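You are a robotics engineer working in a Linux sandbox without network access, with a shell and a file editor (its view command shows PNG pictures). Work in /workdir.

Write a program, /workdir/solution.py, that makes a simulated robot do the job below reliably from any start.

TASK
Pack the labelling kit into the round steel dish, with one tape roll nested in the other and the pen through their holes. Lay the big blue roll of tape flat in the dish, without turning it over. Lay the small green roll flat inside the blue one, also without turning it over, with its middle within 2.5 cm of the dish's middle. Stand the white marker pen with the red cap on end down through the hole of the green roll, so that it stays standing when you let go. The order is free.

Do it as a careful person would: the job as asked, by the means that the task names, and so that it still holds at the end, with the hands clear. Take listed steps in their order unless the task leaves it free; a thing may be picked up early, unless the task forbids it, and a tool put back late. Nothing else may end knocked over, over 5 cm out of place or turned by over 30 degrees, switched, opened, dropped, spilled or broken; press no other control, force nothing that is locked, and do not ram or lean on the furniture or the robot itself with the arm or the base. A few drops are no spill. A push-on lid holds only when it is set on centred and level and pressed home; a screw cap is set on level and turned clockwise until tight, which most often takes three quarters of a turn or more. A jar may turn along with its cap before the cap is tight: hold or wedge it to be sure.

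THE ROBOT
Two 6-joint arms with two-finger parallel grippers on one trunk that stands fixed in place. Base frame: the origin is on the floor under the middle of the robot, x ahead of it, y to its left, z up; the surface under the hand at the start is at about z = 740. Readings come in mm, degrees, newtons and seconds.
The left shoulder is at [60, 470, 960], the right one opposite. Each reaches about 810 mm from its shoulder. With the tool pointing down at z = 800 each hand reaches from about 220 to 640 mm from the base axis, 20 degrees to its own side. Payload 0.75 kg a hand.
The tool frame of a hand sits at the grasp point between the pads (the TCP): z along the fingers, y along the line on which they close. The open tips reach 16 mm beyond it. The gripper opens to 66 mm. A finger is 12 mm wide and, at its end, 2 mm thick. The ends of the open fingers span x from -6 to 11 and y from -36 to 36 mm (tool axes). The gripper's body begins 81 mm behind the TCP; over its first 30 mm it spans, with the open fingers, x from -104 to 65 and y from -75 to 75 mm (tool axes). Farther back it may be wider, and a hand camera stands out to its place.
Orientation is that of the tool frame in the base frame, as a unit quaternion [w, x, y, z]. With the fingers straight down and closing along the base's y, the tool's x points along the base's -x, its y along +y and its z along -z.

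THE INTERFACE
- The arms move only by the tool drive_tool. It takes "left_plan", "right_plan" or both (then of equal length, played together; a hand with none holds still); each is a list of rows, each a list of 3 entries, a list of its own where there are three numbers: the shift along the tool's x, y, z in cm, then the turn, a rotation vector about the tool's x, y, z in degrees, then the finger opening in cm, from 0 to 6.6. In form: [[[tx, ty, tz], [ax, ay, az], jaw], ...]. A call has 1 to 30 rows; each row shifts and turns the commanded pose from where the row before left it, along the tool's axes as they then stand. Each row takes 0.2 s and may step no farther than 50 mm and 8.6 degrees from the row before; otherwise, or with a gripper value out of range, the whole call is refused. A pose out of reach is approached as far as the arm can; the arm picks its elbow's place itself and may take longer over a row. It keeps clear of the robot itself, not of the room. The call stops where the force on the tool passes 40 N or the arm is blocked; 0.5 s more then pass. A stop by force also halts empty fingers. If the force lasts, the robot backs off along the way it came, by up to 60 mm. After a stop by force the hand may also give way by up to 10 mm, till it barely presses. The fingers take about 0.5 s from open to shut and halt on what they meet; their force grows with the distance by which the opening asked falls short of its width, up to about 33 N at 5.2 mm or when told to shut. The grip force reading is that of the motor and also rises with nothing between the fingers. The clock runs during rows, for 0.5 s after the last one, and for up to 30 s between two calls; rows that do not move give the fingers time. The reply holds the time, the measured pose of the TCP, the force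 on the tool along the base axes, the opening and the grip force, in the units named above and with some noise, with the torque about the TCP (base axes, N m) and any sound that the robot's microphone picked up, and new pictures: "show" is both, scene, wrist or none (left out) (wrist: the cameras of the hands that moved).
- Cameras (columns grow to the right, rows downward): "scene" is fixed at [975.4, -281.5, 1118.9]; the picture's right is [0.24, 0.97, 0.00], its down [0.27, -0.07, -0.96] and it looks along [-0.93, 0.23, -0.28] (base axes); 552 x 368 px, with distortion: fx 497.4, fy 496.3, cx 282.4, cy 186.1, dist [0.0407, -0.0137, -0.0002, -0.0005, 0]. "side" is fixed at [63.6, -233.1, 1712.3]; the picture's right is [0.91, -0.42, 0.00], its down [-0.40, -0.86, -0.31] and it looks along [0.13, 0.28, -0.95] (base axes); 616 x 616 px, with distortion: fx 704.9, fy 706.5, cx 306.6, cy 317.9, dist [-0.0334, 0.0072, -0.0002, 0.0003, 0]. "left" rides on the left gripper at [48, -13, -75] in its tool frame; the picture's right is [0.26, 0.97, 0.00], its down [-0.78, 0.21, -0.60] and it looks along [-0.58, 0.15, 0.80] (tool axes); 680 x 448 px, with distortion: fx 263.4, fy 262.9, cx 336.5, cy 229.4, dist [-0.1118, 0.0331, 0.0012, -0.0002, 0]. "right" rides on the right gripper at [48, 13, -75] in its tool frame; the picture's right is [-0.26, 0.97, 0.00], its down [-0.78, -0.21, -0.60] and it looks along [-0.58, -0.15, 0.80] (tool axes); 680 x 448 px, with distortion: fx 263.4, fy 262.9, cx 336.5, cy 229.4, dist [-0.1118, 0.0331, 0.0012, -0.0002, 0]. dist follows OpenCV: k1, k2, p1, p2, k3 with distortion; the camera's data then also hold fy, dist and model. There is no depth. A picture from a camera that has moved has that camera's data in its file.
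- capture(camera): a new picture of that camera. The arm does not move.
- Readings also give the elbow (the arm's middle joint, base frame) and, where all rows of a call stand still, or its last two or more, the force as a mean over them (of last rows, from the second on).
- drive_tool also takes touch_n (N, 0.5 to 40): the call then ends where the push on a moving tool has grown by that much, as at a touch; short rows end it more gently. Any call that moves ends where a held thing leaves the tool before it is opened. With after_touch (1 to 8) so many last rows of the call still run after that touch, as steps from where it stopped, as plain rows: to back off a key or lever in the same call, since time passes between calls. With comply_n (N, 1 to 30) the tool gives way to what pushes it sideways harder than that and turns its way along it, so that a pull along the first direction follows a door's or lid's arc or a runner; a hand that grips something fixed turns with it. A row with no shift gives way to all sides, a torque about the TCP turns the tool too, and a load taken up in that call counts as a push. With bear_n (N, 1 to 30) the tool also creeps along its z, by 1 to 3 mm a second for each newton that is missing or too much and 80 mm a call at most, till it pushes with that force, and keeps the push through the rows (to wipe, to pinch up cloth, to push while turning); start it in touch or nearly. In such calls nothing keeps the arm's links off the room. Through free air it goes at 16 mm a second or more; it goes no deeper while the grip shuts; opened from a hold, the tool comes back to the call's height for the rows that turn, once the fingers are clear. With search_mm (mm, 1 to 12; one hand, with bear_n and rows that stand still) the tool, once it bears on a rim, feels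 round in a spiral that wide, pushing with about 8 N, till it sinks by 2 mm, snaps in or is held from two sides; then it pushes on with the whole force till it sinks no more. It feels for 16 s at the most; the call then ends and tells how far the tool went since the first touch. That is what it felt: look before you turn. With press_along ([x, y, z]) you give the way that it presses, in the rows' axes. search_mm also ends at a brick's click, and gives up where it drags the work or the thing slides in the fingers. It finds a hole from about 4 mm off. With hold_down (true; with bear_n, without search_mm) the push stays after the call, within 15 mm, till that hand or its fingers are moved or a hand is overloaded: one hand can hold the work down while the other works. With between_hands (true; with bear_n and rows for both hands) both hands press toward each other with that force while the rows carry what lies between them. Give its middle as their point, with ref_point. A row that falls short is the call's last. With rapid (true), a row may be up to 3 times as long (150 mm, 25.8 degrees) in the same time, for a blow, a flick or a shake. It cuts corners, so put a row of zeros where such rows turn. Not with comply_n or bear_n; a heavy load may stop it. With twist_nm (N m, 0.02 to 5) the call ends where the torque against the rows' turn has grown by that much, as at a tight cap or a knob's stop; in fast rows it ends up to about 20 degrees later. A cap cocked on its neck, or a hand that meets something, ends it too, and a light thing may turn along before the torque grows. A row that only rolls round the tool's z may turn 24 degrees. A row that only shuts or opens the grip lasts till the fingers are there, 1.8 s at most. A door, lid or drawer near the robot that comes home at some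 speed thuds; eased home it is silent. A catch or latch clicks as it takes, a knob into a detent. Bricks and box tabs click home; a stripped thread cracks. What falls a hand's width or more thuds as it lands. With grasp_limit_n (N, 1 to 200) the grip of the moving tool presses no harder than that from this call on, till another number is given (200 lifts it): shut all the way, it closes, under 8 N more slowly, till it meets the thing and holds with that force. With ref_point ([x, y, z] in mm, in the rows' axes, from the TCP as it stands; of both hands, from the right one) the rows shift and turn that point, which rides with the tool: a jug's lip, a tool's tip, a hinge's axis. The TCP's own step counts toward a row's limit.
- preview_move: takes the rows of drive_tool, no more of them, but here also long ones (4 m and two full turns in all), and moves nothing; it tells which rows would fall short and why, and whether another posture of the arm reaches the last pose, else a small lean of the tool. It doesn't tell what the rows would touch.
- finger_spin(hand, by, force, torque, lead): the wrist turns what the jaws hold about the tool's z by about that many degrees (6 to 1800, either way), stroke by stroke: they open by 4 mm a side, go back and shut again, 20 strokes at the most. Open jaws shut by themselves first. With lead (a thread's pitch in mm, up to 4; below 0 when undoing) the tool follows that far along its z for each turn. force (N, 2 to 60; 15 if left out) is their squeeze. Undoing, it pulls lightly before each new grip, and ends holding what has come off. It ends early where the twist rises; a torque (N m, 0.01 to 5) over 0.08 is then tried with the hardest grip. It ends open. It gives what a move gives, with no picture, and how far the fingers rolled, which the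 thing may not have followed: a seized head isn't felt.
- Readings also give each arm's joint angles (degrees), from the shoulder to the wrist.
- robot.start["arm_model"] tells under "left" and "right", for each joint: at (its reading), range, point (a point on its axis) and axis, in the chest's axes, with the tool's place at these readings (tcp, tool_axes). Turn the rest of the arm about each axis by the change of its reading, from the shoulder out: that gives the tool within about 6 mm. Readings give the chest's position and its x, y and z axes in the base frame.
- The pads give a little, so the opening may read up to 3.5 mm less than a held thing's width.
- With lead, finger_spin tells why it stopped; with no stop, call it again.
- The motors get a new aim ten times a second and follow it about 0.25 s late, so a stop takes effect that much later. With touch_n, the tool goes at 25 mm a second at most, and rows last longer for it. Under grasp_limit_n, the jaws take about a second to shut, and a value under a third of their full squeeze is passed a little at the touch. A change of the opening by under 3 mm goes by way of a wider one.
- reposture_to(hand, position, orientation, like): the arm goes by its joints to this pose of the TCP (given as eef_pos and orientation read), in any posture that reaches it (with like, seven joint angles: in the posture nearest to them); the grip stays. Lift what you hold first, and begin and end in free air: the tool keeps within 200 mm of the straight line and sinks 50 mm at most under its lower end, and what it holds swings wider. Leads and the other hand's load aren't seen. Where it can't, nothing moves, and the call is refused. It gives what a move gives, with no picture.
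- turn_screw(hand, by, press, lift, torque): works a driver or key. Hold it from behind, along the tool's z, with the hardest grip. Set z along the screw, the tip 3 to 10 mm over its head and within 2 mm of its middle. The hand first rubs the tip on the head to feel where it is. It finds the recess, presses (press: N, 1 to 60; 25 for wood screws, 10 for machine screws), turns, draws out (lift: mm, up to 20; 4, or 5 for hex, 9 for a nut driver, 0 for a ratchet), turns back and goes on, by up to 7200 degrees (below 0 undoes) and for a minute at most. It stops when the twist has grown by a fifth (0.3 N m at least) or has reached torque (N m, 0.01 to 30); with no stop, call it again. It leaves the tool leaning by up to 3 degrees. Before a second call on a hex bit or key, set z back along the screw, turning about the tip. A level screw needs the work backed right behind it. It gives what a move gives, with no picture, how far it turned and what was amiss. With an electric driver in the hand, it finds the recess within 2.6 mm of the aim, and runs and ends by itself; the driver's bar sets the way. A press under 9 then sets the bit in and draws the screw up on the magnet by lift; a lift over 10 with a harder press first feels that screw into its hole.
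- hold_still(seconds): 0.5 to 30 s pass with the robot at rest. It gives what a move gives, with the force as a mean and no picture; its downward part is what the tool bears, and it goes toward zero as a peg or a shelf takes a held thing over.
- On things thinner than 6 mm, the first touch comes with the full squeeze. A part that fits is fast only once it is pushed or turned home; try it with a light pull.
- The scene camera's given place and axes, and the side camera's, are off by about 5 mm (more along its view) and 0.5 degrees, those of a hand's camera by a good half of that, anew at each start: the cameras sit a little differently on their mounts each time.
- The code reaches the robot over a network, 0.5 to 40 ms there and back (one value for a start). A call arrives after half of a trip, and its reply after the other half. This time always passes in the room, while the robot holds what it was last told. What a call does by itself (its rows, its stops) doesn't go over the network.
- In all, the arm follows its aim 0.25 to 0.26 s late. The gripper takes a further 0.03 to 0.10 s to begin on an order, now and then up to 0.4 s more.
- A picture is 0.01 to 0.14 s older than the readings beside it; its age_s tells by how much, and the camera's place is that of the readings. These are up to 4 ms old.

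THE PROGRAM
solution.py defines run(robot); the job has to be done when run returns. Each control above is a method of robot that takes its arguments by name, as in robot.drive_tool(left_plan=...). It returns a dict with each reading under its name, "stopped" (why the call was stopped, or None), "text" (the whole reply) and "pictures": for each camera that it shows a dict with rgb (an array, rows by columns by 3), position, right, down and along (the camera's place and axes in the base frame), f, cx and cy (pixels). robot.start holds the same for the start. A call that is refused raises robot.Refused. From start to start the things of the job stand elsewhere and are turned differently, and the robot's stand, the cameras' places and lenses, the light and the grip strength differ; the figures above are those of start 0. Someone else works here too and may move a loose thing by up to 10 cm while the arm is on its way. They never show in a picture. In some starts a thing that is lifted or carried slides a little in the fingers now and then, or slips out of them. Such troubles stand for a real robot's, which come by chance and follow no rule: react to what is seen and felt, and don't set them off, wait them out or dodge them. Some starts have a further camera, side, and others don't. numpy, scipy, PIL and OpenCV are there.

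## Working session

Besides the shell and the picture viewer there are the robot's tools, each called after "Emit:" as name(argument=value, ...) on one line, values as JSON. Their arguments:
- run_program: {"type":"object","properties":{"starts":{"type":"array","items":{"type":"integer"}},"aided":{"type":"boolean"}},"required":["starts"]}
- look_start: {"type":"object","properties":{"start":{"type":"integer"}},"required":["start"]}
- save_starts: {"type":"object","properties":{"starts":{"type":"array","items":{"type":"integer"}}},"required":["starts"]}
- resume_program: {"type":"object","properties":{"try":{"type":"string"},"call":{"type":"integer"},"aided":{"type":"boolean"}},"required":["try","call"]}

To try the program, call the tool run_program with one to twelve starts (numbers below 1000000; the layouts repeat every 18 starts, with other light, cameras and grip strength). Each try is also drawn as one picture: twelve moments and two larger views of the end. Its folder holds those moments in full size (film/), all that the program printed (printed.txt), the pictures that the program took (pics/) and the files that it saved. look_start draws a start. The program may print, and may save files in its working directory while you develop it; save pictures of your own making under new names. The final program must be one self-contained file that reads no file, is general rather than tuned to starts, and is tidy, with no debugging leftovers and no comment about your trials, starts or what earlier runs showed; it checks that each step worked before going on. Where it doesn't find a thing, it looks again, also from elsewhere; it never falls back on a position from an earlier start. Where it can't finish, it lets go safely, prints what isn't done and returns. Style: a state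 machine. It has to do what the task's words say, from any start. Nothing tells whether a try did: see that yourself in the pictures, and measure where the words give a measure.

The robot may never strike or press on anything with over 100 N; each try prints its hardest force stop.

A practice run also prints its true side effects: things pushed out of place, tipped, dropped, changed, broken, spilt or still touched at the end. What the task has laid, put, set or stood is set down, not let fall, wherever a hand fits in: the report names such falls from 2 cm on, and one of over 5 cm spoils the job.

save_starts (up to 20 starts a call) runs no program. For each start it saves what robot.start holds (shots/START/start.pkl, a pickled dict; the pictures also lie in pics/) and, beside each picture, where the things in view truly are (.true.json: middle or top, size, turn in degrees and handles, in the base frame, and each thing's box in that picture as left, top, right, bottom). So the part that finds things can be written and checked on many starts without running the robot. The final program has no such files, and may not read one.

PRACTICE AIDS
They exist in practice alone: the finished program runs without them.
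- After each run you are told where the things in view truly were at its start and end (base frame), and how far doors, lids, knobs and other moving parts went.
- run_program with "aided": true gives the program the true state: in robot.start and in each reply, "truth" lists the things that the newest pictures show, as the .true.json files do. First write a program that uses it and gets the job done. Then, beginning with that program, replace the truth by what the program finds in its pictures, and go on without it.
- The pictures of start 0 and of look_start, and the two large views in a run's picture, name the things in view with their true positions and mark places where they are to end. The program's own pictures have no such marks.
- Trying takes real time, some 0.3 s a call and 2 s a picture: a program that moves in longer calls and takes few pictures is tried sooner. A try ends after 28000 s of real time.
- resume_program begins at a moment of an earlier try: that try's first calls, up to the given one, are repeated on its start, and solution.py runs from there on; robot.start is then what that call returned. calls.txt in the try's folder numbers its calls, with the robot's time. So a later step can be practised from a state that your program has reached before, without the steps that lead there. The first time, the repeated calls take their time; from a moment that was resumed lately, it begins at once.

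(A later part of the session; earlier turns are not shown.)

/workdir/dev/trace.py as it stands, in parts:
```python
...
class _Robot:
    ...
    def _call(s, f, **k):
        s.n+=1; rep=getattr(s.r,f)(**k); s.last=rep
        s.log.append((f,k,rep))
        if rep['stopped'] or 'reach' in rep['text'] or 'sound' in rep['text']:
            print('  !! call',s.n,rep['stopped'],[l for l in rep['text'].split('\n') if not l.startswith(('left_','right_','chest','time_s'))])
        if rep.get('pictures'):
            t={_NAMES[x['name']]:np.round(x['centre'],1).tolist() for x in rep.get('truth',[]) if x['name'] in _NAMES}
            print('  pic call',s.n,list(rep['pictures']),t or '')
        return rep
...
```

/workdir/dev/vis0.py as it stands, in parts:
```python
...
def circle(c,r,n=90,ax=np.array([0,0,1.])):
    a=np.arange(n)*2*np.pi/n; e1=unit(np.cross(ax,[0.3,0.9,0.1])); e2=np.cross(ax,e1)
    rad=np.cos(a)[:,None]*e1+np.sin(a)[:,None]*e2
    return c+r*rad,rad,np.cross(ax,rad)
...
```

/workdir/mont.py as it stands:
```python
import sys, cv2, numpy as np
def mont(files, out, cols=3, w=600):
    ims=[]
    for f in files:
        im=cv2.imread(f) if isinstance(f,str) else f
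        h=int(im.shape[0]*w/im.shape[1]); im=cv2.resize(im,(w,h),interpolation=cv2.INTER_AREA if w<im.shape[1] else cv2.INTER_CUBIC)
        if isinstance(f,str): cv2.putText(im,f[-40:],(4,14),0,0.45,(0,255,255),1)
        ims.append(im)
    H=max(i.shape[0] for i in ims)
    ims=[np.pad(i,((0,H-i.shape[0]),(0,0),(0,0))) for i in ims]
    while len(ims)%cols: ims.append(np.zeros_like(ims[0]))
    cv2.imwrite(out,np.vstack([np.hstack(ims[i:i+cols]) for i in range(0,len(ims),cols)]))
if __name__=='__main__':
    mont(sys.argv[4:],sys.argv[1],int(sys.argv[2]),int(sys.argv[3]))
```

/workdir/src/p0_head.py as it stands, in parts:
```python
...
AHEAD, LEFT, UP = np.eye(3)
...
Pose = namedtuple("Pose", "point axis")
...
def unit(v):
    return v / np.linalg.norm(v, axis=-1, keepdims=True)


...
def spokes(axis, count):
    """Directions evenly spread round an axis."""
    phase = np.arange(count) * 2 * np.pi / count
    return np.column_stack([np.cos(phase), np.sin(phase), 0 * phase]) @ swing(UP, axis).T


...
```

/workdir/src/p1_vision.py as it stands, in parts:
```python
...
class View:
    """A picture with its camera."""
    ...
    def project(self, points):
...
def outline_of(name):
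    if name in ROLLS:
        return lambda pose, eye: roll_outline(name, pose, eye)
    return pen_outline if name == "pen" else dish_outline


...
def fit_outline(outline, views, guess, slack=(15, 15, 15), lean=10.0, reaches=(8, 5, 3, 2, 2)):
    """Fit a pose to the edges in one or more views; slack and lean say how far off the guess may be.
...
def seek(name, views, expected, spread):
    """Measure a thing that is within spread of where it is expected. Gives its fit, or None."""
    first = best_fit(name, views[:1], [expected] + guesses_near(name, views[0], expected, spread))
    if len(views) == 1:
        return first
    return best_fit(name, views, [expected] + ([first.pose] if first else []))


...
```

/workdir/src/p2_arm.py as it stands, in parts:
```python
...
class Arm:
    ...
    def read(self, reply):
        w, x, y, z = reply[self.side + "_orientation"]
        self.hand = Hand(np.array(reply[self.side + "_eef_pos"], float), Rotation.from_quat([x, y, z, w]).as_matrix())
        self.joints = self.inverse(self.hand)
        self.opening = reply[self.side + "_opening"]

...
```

Emit:
run_program(starts=[2], aided=true)

```text
start 2: the program crashed; ended at 62 s after 32 calls; force stops 0; side effects: none; picture: runs/007_start2/film.png
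truly, at the start (base frame, mm): masking tape middle [274.0, 166.0, 752.0], turned -123.0 degrees; steel parts dish middle [280.0, -60.0, 761.0], turned 100.0 degrees; insulating tape middle [348.0, -201.0, 749.0], turned 31.0 degrees; parts dish top [280.0, -60.0, 754.0], turned 100.0 degrees; marker pen middle [392.0, 174.0, 749.0], turned 101.0 degrees; dial cord pulley middle [447.0, 165.0, 756.0], turned to 0.0 degrees (shut 0.0, open 360.0); three pulley bracket middle [455.0, 162.0, 753.0], turned -90.0 degrees; dial cord pulley middle [457.0, 183.0, 744.0], turned to -0.0 degrees (shut 0.0, open 360.0); snapped dial cord middle [497.0, 204.0, 751.0]; 6 mm pan head screw middle [496.0, 191.0, 742.0], turned -158.0 degrees; 5 mm pan head screw middle [486.0, 213.0, 742.0], turned -81.0 degrees; 5 mm pan head screw middle [470.0, 245.0, 742.0], turned 107.0 degrees; split washer middle [479.0, 234.0, 740.0], turned -28.0 degrees; 7 mm pan head screw middle [477.0, 246.0, 742.0], turned 147.0 degrees; 5 mm pan head screw middle [490.0, 234.0, 742.0], turned -66.0 degrees; 7 mm pan head screw middle [448.0, 278.0, 742.0], turned -36.0 degrees
truly, at the end (base frame, mm): masking tape middle [276.0, 162.0, 752.0], turned -121.0 degrees; steel parts dish middle [280.0, -60.0, 761.0], turned 100.0 degrees; insulating tape middle [348.0, -201.0, 749.0], turned 31.0 degrees; parts dish top [280.0, -60.0, 754.0], turned 100.0 degrees; marker pen middle [392.0, 174.0, 749.0], turned 101.0 degrees; 8 mm pan head screw middle [456.0, 303.0, 746.0], turned 52.0 degrees; 5 mm pan head screw middle [454.0, 309.0, 742.0], turned -162.0 degrees; 12.2 mm crowned washer middle [457.0, 302.0, 743.0], turned -19.0 degrees; pulled tone knob middle [465.0, -405.0, 749.0], turned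 -10.0 degrees; 4 mm pan head screw middle [454.0, 295.0, 742.0], turned 53.0 degrees; 7 mm pan head screw middle [448.0, 278.0, 742.0], turned -36.0 degrees; 7 mm pan head screw middle [454.0, 287.0, 742.0], turned 114.0 degrees; pulled tuning knob middle [480.0, -350.0, 749.0], turned -90.0 degrees; 5 mm pan head screw middle [454.0, 275.0, 742.0], turned 119.0 degrees; two pulley bracket middle [479.0, 360.0, 746.0], turned -90.0 degrees; dial pointer carriage middle [488.0, 329.0, 747.0], turned -86.0 degrees
truly, parts that move: dial cord pulley turns from 0 (shut) to 360 (open) degrees: 0 at the start, 0 to 0 on the way, 0 at the end; dial cord pulley turns from 0 (shut) to 360 (open) degrees: -0 at the start, -0 to -0 on the way, -0 at the end; dial cord pulley turns from 0 (shut) to 360 (open) degrees: -0 at the start, -0 to -0 on the way, -0 at the end
cho sea app gra car low put cho sea

Traceback (most recent call last):
  File "solution.py", line 1049, in run
    with contextlib.redirect_stdout(buf): Job(_R).run()
                                          ~~~~~~~~~~~^^
  File "solution.py", line 763, in run
    state = getattr(self, state.name.lower())()
  File "solution.py", line 1037, in g
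    print(st.name,self.name,'call',_R.n,'t',_R.last['time_s'])
                                            ~~~~~~~^^^^^^^^^^
KeyError: 'time_s'
```

```bash
cd /workdir; sed -i "s/rep=getattr(s.r,f)(\*\*k); s.last=rep/rep=getattr(s.r,f)(**k); s.last=rep if f!='capture' else s.last/" dev/trace.py; cat runs/007_start2/trace.txt; ls runs/007_start2/pics; python3 mont.py v/a.png 3 600 runs/007_start2/pics/*_left.png runs/007_start2/pics/*_right.png
```

```text
CHOOSE None call 0 t 0.0
SEARCH blue call 0 t 0.0
  where {'dish': (array([279., -61., 781.]), array([0., 0., 1.])), 'blue': (array([269., 159., 765.]), array([0., 0., 1.])), 'green': (array([ 344., -205.,  759.]), array([0., 0., 1.])), 'pen': (array([402., 100., 748.]), array([-0.2,  1. ,  0. ]))}
APPROACH blue call 0 t 0.0
  mv 1 r [ 300. -350. 1000.] err [-0.8  1.2  0.6] [ 0.3 -0.5  0. ] q [ 27. -16. 119.   0.  77.  27.] o 65.9 F [ 2.  0. -2.] 
  mv 2 l [303. 199. 878.] err [-0.4  0.4 -1.2] [0.  0.5 0. ] q [ 45.  16. 106.   6.  67.  28.] o 65.9 F [-0.  0. -5.] 
  pic call 3 ['left'] {'blue': [274.0, 166.0, 752.0], 'dish': [280.0, -60.0, 761.0], 'green': [348.0, -201.0, 749.0], 'pen': [392.0, 174.0, 749.0]}
    fit blue 1 [274.3 149.5 765.7] [-1.2  3.  57.2] s2.9
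GRASP blue call 3 t 7.0
  mv 4 l [296. 194. 808.] err [ 1.6 -2.   3.2] [-0.4 -0.4  0.1] q [ 46.  22. 112.   8.  51.  25.] o 40.0 F [ 7. -5.  0.] 
  pic call 5 ['left'] {'blue': [274.0, 166.0, 752.0], 'dish': [280.0, -60.0, 761.0], 'green': [348.0, -201.0, 749.0], 'pen': [392.0, 174.0, 749.0]}
    fit blue 1 [273.3 153.6 765.8] [-1.3  3.2 57.2] s2.3
  mv 6 l [288. 198. 763.] err [-0.8  0.2  1.8] [-0.3 -0.  -0.3] q [ 46.  27. 116.  10.  43.  23.] o 40.0 F [-3.  1. -2.] 
  pic call 7 ['left'] {'blue': [274.0, 166.0, 752.0], 'dish': [280.0, -60.0, 761.0], 'green': [348.0, -201.0, 749.0], 'pen': [392.0, 174.0, 749.0]}
    fit blue 1 [272.8 156.3 765.9] [-2.   2.9 57.2] s1.1
  mv 8 l [288. 201. 764.] err [-1.9  1.2 -1.2] [ 0.3  0.1 -0. ] q [ 47.  27. 116.   8.  42.  25.] o 40.0 F [-4.  4. -4.] 
  mv 10 l [286. 202. 832.] err [ 0.2  0.9 -0.7] [ 0.2 -0.1 -0.1] q [ 47.  17. 115.   7.  54.  27.] o 15.4 F [ 8. -7. -3.] 
CARRY blue call 10 t 17.8
  mv 11 l [258. -19. 834.] err [-0.9  2.1 -0.9] [ 0.5 -0.1 -0. ] q [64. 42. 70. 10. 68. 90.] o 15.4 F [-3.  7. -1.] 
  mv 12 r [ 258. -176.  904.] err [1.2 0.5 0.8] [ 0.2 -0.4 -0.1] q [ 43.  -6. 141.  70.  25. -98.] o 65.9 F [4. 2. 1.] 
LOWER blue call 12 t 26.7
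  pic call 13 ['right'] {'blue': [284.0, -47.0, 815.0], 'dish': [280.0, -60.0, 761.0], 'green': [348.0, -201.0, 749.0], 'pen': [392.0, 174.0, 749.0]}
    fit dish 1 [281.4 -53.9 783.5] [ 1.7 -1.6 57.3] s1.6
  mv 14 r [ 318. -171.  904.] err [ 0.5 -0.5  2.3] [ 0.1 -0.4  0.3] q [  30.   11.  118.   52.   56. -113.] o 65.9 F [2. 1. 1.] 
  pic call 15 ['right'] {'blue': [284.0, -47.0, 815.0], 'dish': [280.0, -60.0, 761.0], 'green': [348.0, -201.0, 749.0], 'pen': [392.0, 174.0, 749.0]}
    fit dish 1 [280.3 -61.2 794.2] [ 2.  -0.8 57.3] s1.9
    fit blue 1 [290.2 -45.8 828.2] [ 6.1 -1.3 57. ] s2.5
    fit blue 2 [292.  -42.5 824.8] [ 4.6 -0.1 57.1] s1.5
   lower -1 h 45.8 off 16.8 tilt 4.6 [ 6.  15.7  0. ]
  mv 17 l [251. -33. 820.] err [ 2.4  0.2 -1.1] [ 0.1 -0.4  0.2] q [67. 44. 69.  6. 64. 95.] o 15.4 F [ 4. -9. -0.] 
  pic call 18 ['right'] {'blue': [283.0, -62.0, 803.0], 'dish': [280.0, -60.0, 761.0], 'green': [348.0, -201.0, 749.0], 'pen': [392.0, 174.0, 749.0]}
    fit dish 1 [269.1  -1.8 790.4] [ 2.5 -2.6 57.2] s2.2
  mv 19 r [ 258. -176.  904.] err [1.  0.8 0.8] [ 0.2 -0.   0.3] q [ 43.  -6. 141.  70.  26. -98.] o 65.9 F [ 4.  2. -2.] 
  pic call 20 ['right'] {'blue': [282.0, -62.0, 802.0], 'dish': [280.0, -60.0, 761.0], 'green': [348.0, -201.0, 749.0], 'pen': [392.0, 174.0, 749.0]}
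    fit dish 1 [298.7  -0.2 783.5] [ 2.6 -2.9 57.2] s2.2
    fit blue 1 [288.7 -64.8 817.4] [-0.1  0.  57.3] s3.0
    fit blue 2 NONE
PUT_DOWN blue call 21 t 39.4
  mv 22 l [253. -32. 832.] err [ 0.3  2.  -9. ] [0.9 0.  0.1] q [67. 44. 68.  5. 66. 95.] o 15.4 F [  7. -14.  -2.] 
  mv 23 r [ 259. -175.  970.] err [-1.4 -1.2  0. ] [-0.2 -0.2  0. ] q [ 43. -16. 135.  46.  34. -71.] o 65.9 F [-4. -1. -3.] 
  mv 24 r [ 300. -350. 1000.] err [-0.5  0.3  0. ] [ 0.2  0.  -0.3] q [ 27. -16. 118.   0.  77.  27.] o 65.9 F [ 2.  0. -0.] 
  mv 25 l [286. 202. 832.] err [-0.4 -0.6  3.3] [-0.5 -0.2  0.1] q [ 47.  16. 115.   7.  54.  27.] o 15.4 F [-2.  4. -4.] 
  mv 26 l [286. 202. 761.] err [ 2.3 -5.4  7. ] [-1.1 -0.4  0.2] q [ 47.  26. 116.   9.  42.  25.] o 15.4 F [ 5. -8. 10.] 
  mv 28 l [303. 200. 881.] err [ 0.9 -0.9  2.9] [-0.6 -0.2 -0.3] q [ 45.  12. 109.   7.  62.  26.] o 40.3 F [-0. -1. -2.] 
CHOOSE blue call 28 t 57.8
SEARCH blue call 28 t 57.8
  mv 29 l [304. 199. 970.] err [-1.4  0.7  1.1] [-0.2  0.1  0. ] q [ 45.   5. 101.   7.  78.  28.] o 40.3 F [ 5. -5.  2.] 
  mv 30 l [ 300.  350. 1000.] err [-1.5  1.6  0.4] [-0.7  0.2 -0.2] q [ 26. -16. 119.   1.  77.  25.] o 65.9 F [-4.  1. -5.] 
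  pic call 31 ['scene'] {'blue': [276.0, 162.0, 752.0], 'dish': [280.0, -60.0, 761.0], 'green': [348.0, -201.0, 749.0], 'pen': [392.0, 174.0, 749.0]}
  pic call 32 ['side'] {'blue': [276.0, 162.0, 752.0], 'dish': [280.0, -60.0, 761.0], 'green': [348.0, -201.0, 749.0], 'pen': [392.0, 174.0, 749.0]}
  where {'dish': (array([276.,  -9., 781.]), array([0., 0., 1.])), 'green': (array([ 344., -205.,  759.]), array([0., 0., 1.])), 'pen': (array([402., 100., 748.]), array([-0.2,  1. ,  0. ])), 'blue': (array([273., 159., 765.]), array([0., 0., 1.]))}
000_left.json
000_left.png
000_right.json
000_right.png
000_scene.json
000_scene.png
000_side.json
000_side.png
004_left.json
004_left.png
006_left.json
006_left.png
009_left.json
009_left.png
017_right.json
017_right.png
019_right.json
019_right.png
023_right.json
023_right.png
026_right.json
026_right.png
040_scene.json
040_scene.png
041_side.json
041_side.png
```

View /workdir/v/a.png

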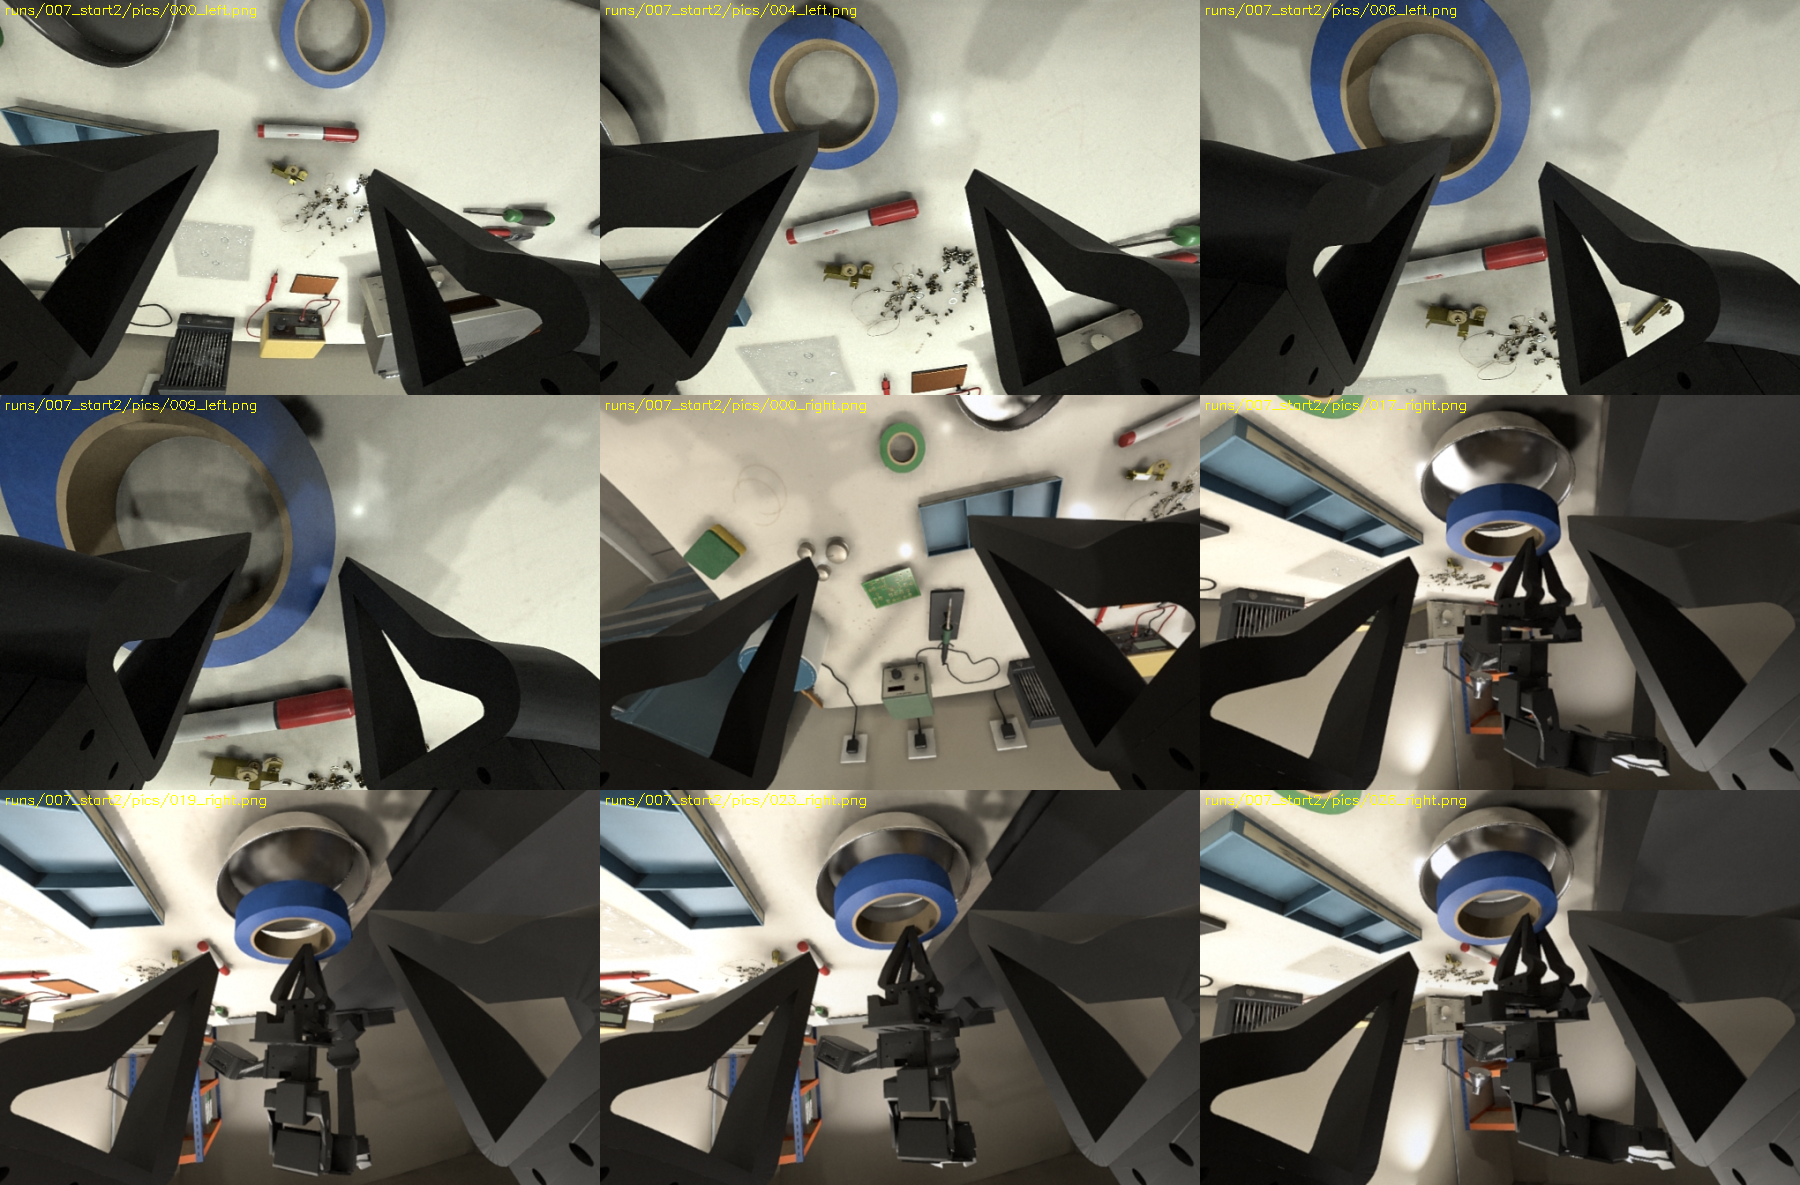

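```bash
cd /workdir; python3 - <<'E'
import cv2
from mont import mont
ims=[cv2.imread(f'runs/007_start2/pics/{n}_right.png')[0:200,220:460] for n in ('017','019','023','026')]
mont(ims,'v/a.png',2,900)
E
```

```text
(no output)
```

View /workdir/v/a.png

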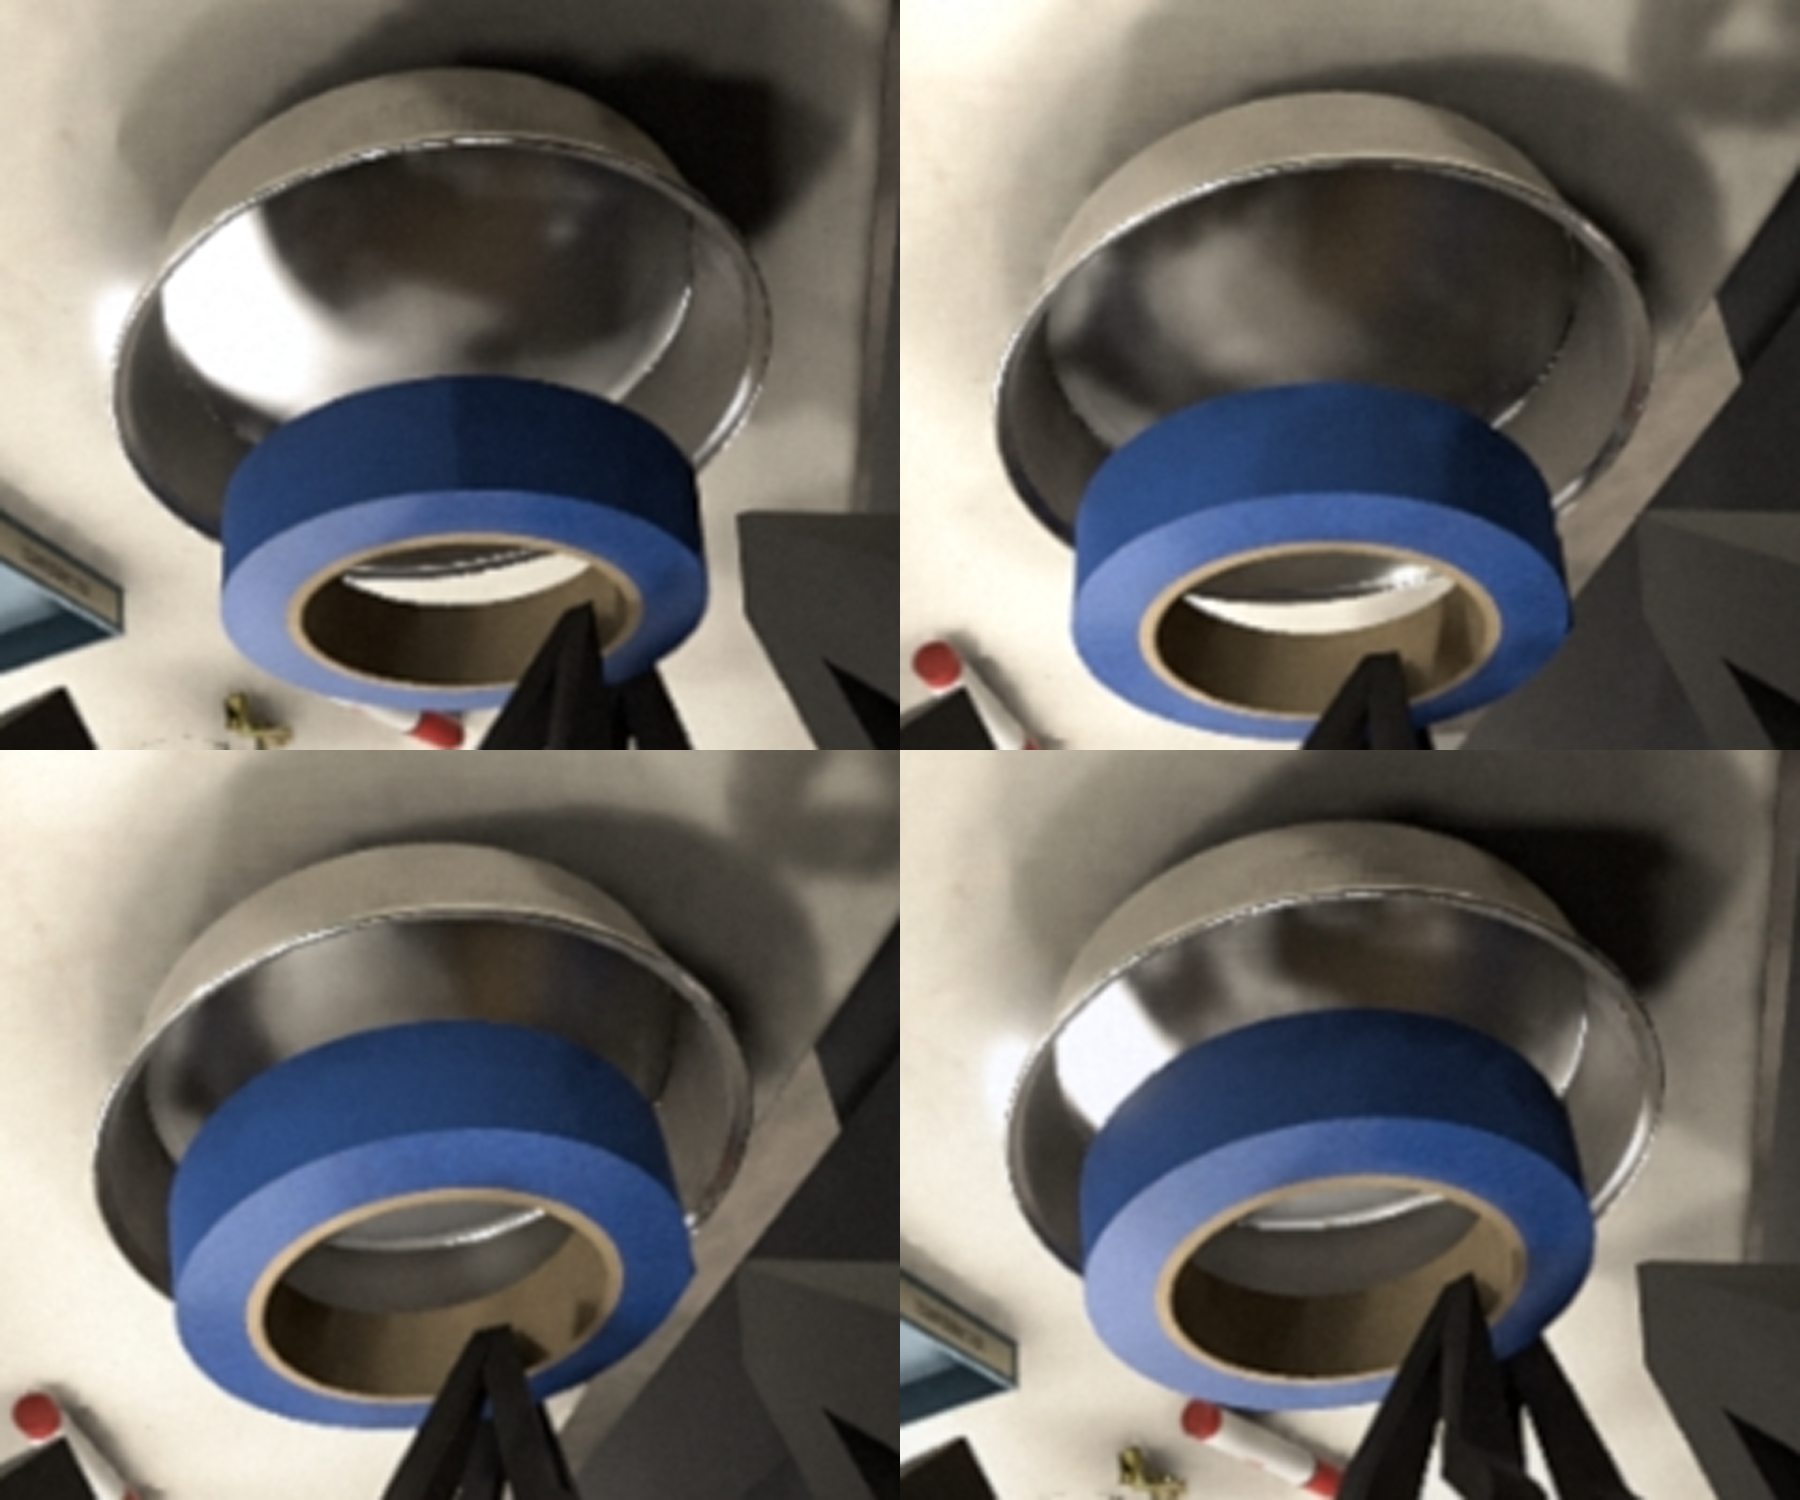

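```bash
cd /workdir; cat > dev/common.py <<'E'
import sys,time,pickle,glob,json
sys.path.insert(0,'/workdir')
from mont import mont
exec(''.join(open(f).read() for f in sorted(glob.glob('/workdir/src/p[0-9]*.py'))))
np.set_printoptions(suppress=True,linewidth=220,precision=1)
NAMES={'masking tape':'blue','insulating tape':'green','steel parts dish':'dish','marker pen':'pen'}
def load(run):
    D=pickle.load(open(glob.glob(f'/workdir/runs/{run}/log.pkl')[0],'rb')); return D
def view_at(D,call):
    rep=D['log'][call-1][2]; (c,p),=rep['pictures'].items(); return View(p)
def truth_at(D,call):
    return {NAMES[t['name']]:t for t in D['log'][call-1][2].get('truth',[]) if t['name'] in NAMES}
def overlay(view,items,size=240,scale=3.5,centre=None):
    """items: list of (points, colour)"""
    c=view.project(centre if centre is not None else np.vstack([p for p,_ in items]).mean(0)); o=(c-size/2).round()
    M=np.array([[scale,0,-o[0]*scale+(scale-1)/2],[0,scale,-o[1]*scale+(scale-1)/2]])
    im=cv2.warpAffine(np.ascontiguousarray(view.rgb[...,::-1]).astype(np.uint8),M,(int(size*scale),)*2,flags=cv2.INTER_CUBIC)
    for P,col in items:
        if len(P):
            for u in view.project(P)@M[:,:2].T+M[:,2]: cv2.circle(im,tuple((u*8).round().astype(int)),10,col,-1,cv2.LINE_AA,3)
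    return im
def outline_items(name,pose,view,col=(0,0,255)):
    return [(e.points,col) for e in outline_of(name)(pose,view.place).values()]
E
cat > dev/dish0.py <<'E'
from common import *
D=load('007_start2'); ims=[]; S=[]
for c in (13,15,18,20):
    v=view_at(D,c); t=truth_at(D,c)
    b=np.array(t['blue']['centre'])+[0,0,12.5]
    f=seek('blue',[v],Pose(b,UP),60)
    g=Pose(np.array([280,-60,781.])+f.pose.point-b,unit(np.array([2,-1.3,57])))
    pose,sh=fit_outline(dish_outline,[v],g,reaches=(5,3,2,2)); print(c,pose,sh,f)
    rad=spokes(pose.axis,90); near=rad@(v.place-pose.point)>60
    ims.append(overlay(v,[(pose.point+73*rad,(0,0,255)),(pose.point+61*rad[~near]-27*pose.axis,(0,255,0)),(pose.point+63*rad[near]-29*pose.axis,(255,0,255))],200,4.5,pose.point))
mont(ims,'../v/a.png',2,900)
print(t)
E
cd dev; python3 dish0.py
```

```text
13 Pose(point=array([282.1, -61.9, 780.9]), axis=array([ 0., -0.,  1.])) [{'rim': 0.65625}] Fit(pose=Pose(point=array([287.9, -50.9, 828.3]), axis=array([ 0.1, -0.1,  1. ])), support=2.5347222222222223)
15 Pose(point=array([285.7, -61.1, 786.2]), axis=array([ 0., -0.,  1.])) [{'rim': 0.703125}] Fit(pose=Pose(point=array([291.9, -50.8, 833.4]), axis=array([ 0.1, -0. ,  1. ])), support=2.8819444444444446)
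18 Pose(point=array([284.9, -67.8, 791.5]), axis=array([ 0., -0.,  1.])) [{'rim': 0.6015625}] Fit(pose=Pose(point=array([288.4, -66.1, 821.1]), axis=array([ 0., -0.,  1.])), support=2.986111111111111)
20 Pose(point=array([282. , -62.6, 780.6]), axis=array([ 0., -0.,  1.])) [{'rim': 0.5859375}] Fit(pose=Pose(point=array([283.9, -65.9, 815.4]), axis=array([ 0. , -0.1,  1. ])), support=2.916666666666667)
{'blue': {'name': 'masking tape', 'centre': [282.0, -62.0, 802.0], 'size': [112.0, 112.0, 25.0], 'yaw': -76.0, 'tilt': 2, 'foot_top_z': [788.0, 817.0]}, 'dish': {'name': 'steel parts dish', 'centre': [280.0, -60.0, 761.0], 'size': [150.0, 146.0, 42.0], 'yaw': 100.0, 'tilt': 0, 'foot_top_z': [740.0, 782.0]}, 'green': {'name': 'insulating tape', 'centre': [348.0, -201.0, 749.0], 'size': [62.0, 62.0, 19.0], 'yaw': 31.0, 'tilt': 0, 'foot_top_z': [740.0, 759.0]}, 'pen': {'name': 'marker pen', 'centre': [392.0, 174.0, 749.0], 'size': [135.0, 20.0, 18.0], 'yaw': 101.0, 'tilt': 0, 'foot_top_z': [740.0, 758.0]}}
```

View /workdir/v/a.png

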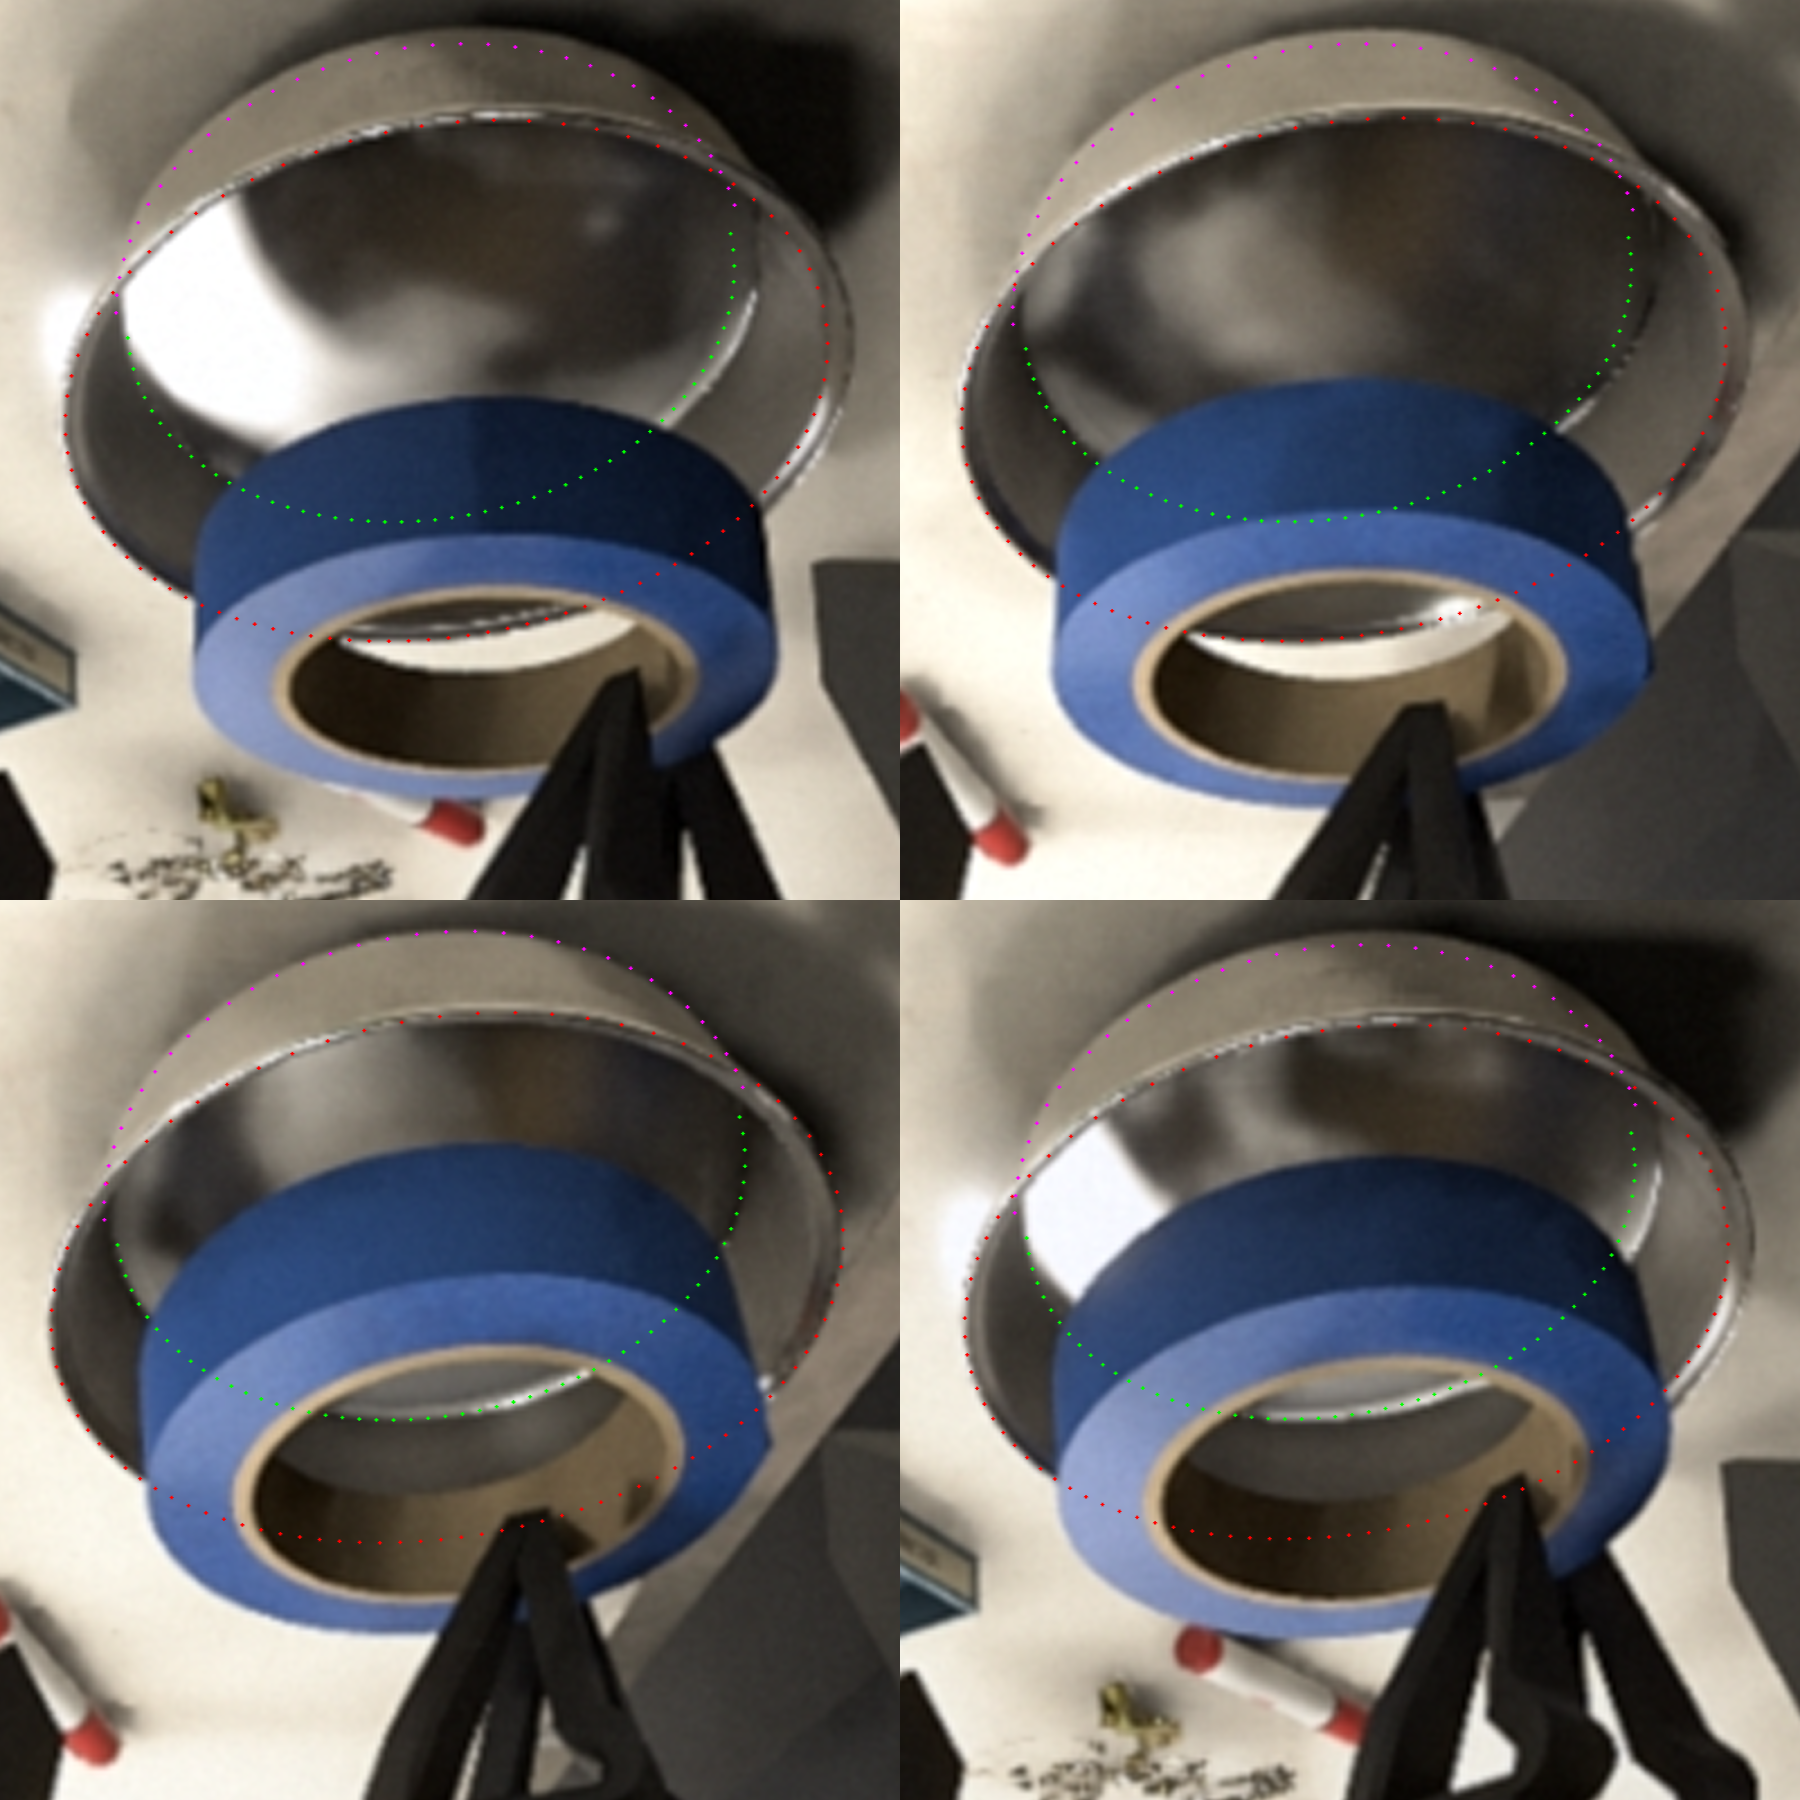

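```bash
cd /workdir; ls runs/002_start0/pics/*.png runs/003_start9/pics/*.png | wc -l;  python3 mont.py v/a.png 8 230 $(ls runs/002_start0/pics/*_left.png runs/002_start0/pics/*_right.png runs/003_start9/pics/*_left.png runs/003_start9/pics/*_right.png | head -88)
```

```text
36
```

View /workdir/v/a.png

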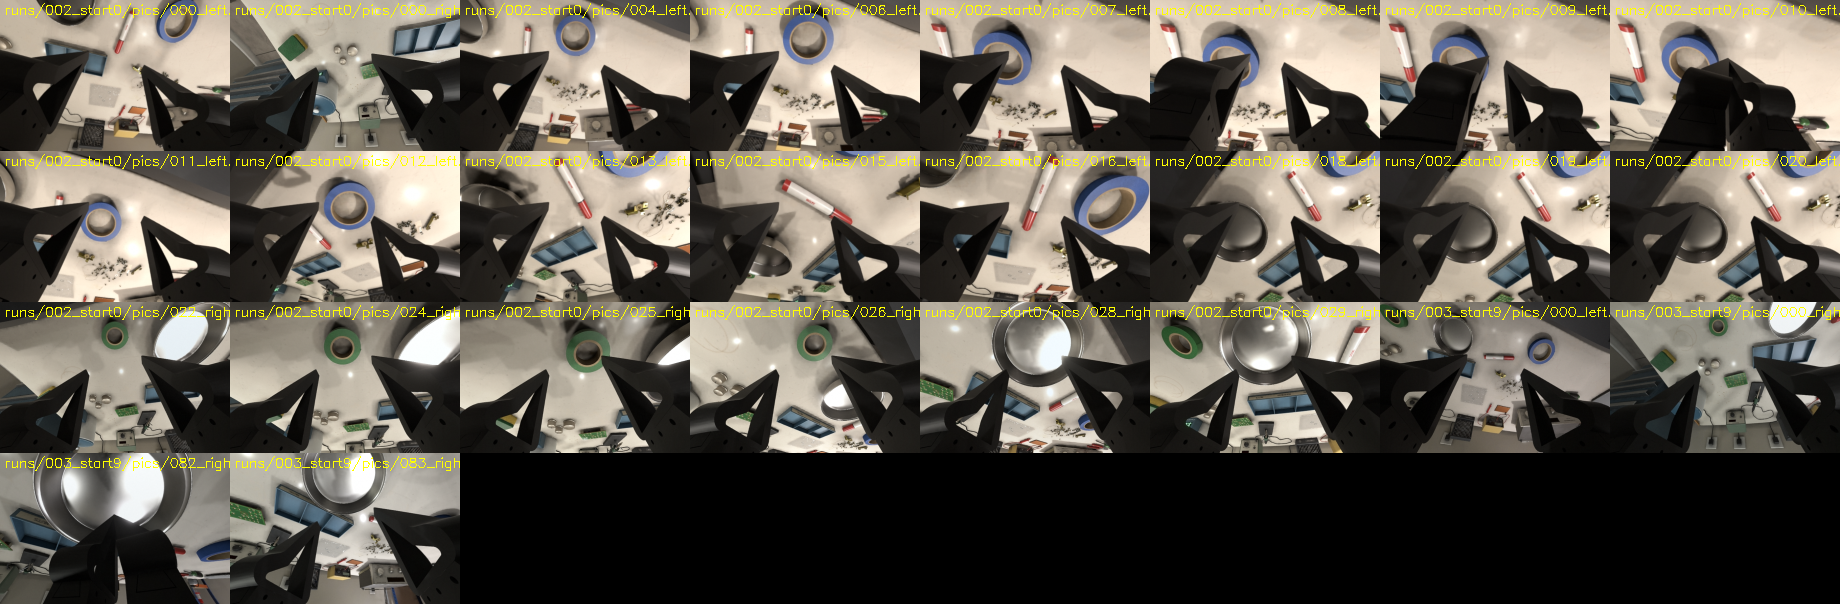

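```bash
cd /workdir; python3 - <<'E'
import cv2
from mont import mont
ims=[cv2.imread(f)[0:280,x:x+w] for f,x,w in (('runs/002_start0/pics/028_right.png',180,340),('runs/002_start0/pics/029_right.png',180,340),('runs/003_start9/pics/082_right.png',80,520),('runs/003_start9/pics/083_right.png',180,340))]
mont(ims,'v/a.png',2,900)
E
```

```text
(no output)
```

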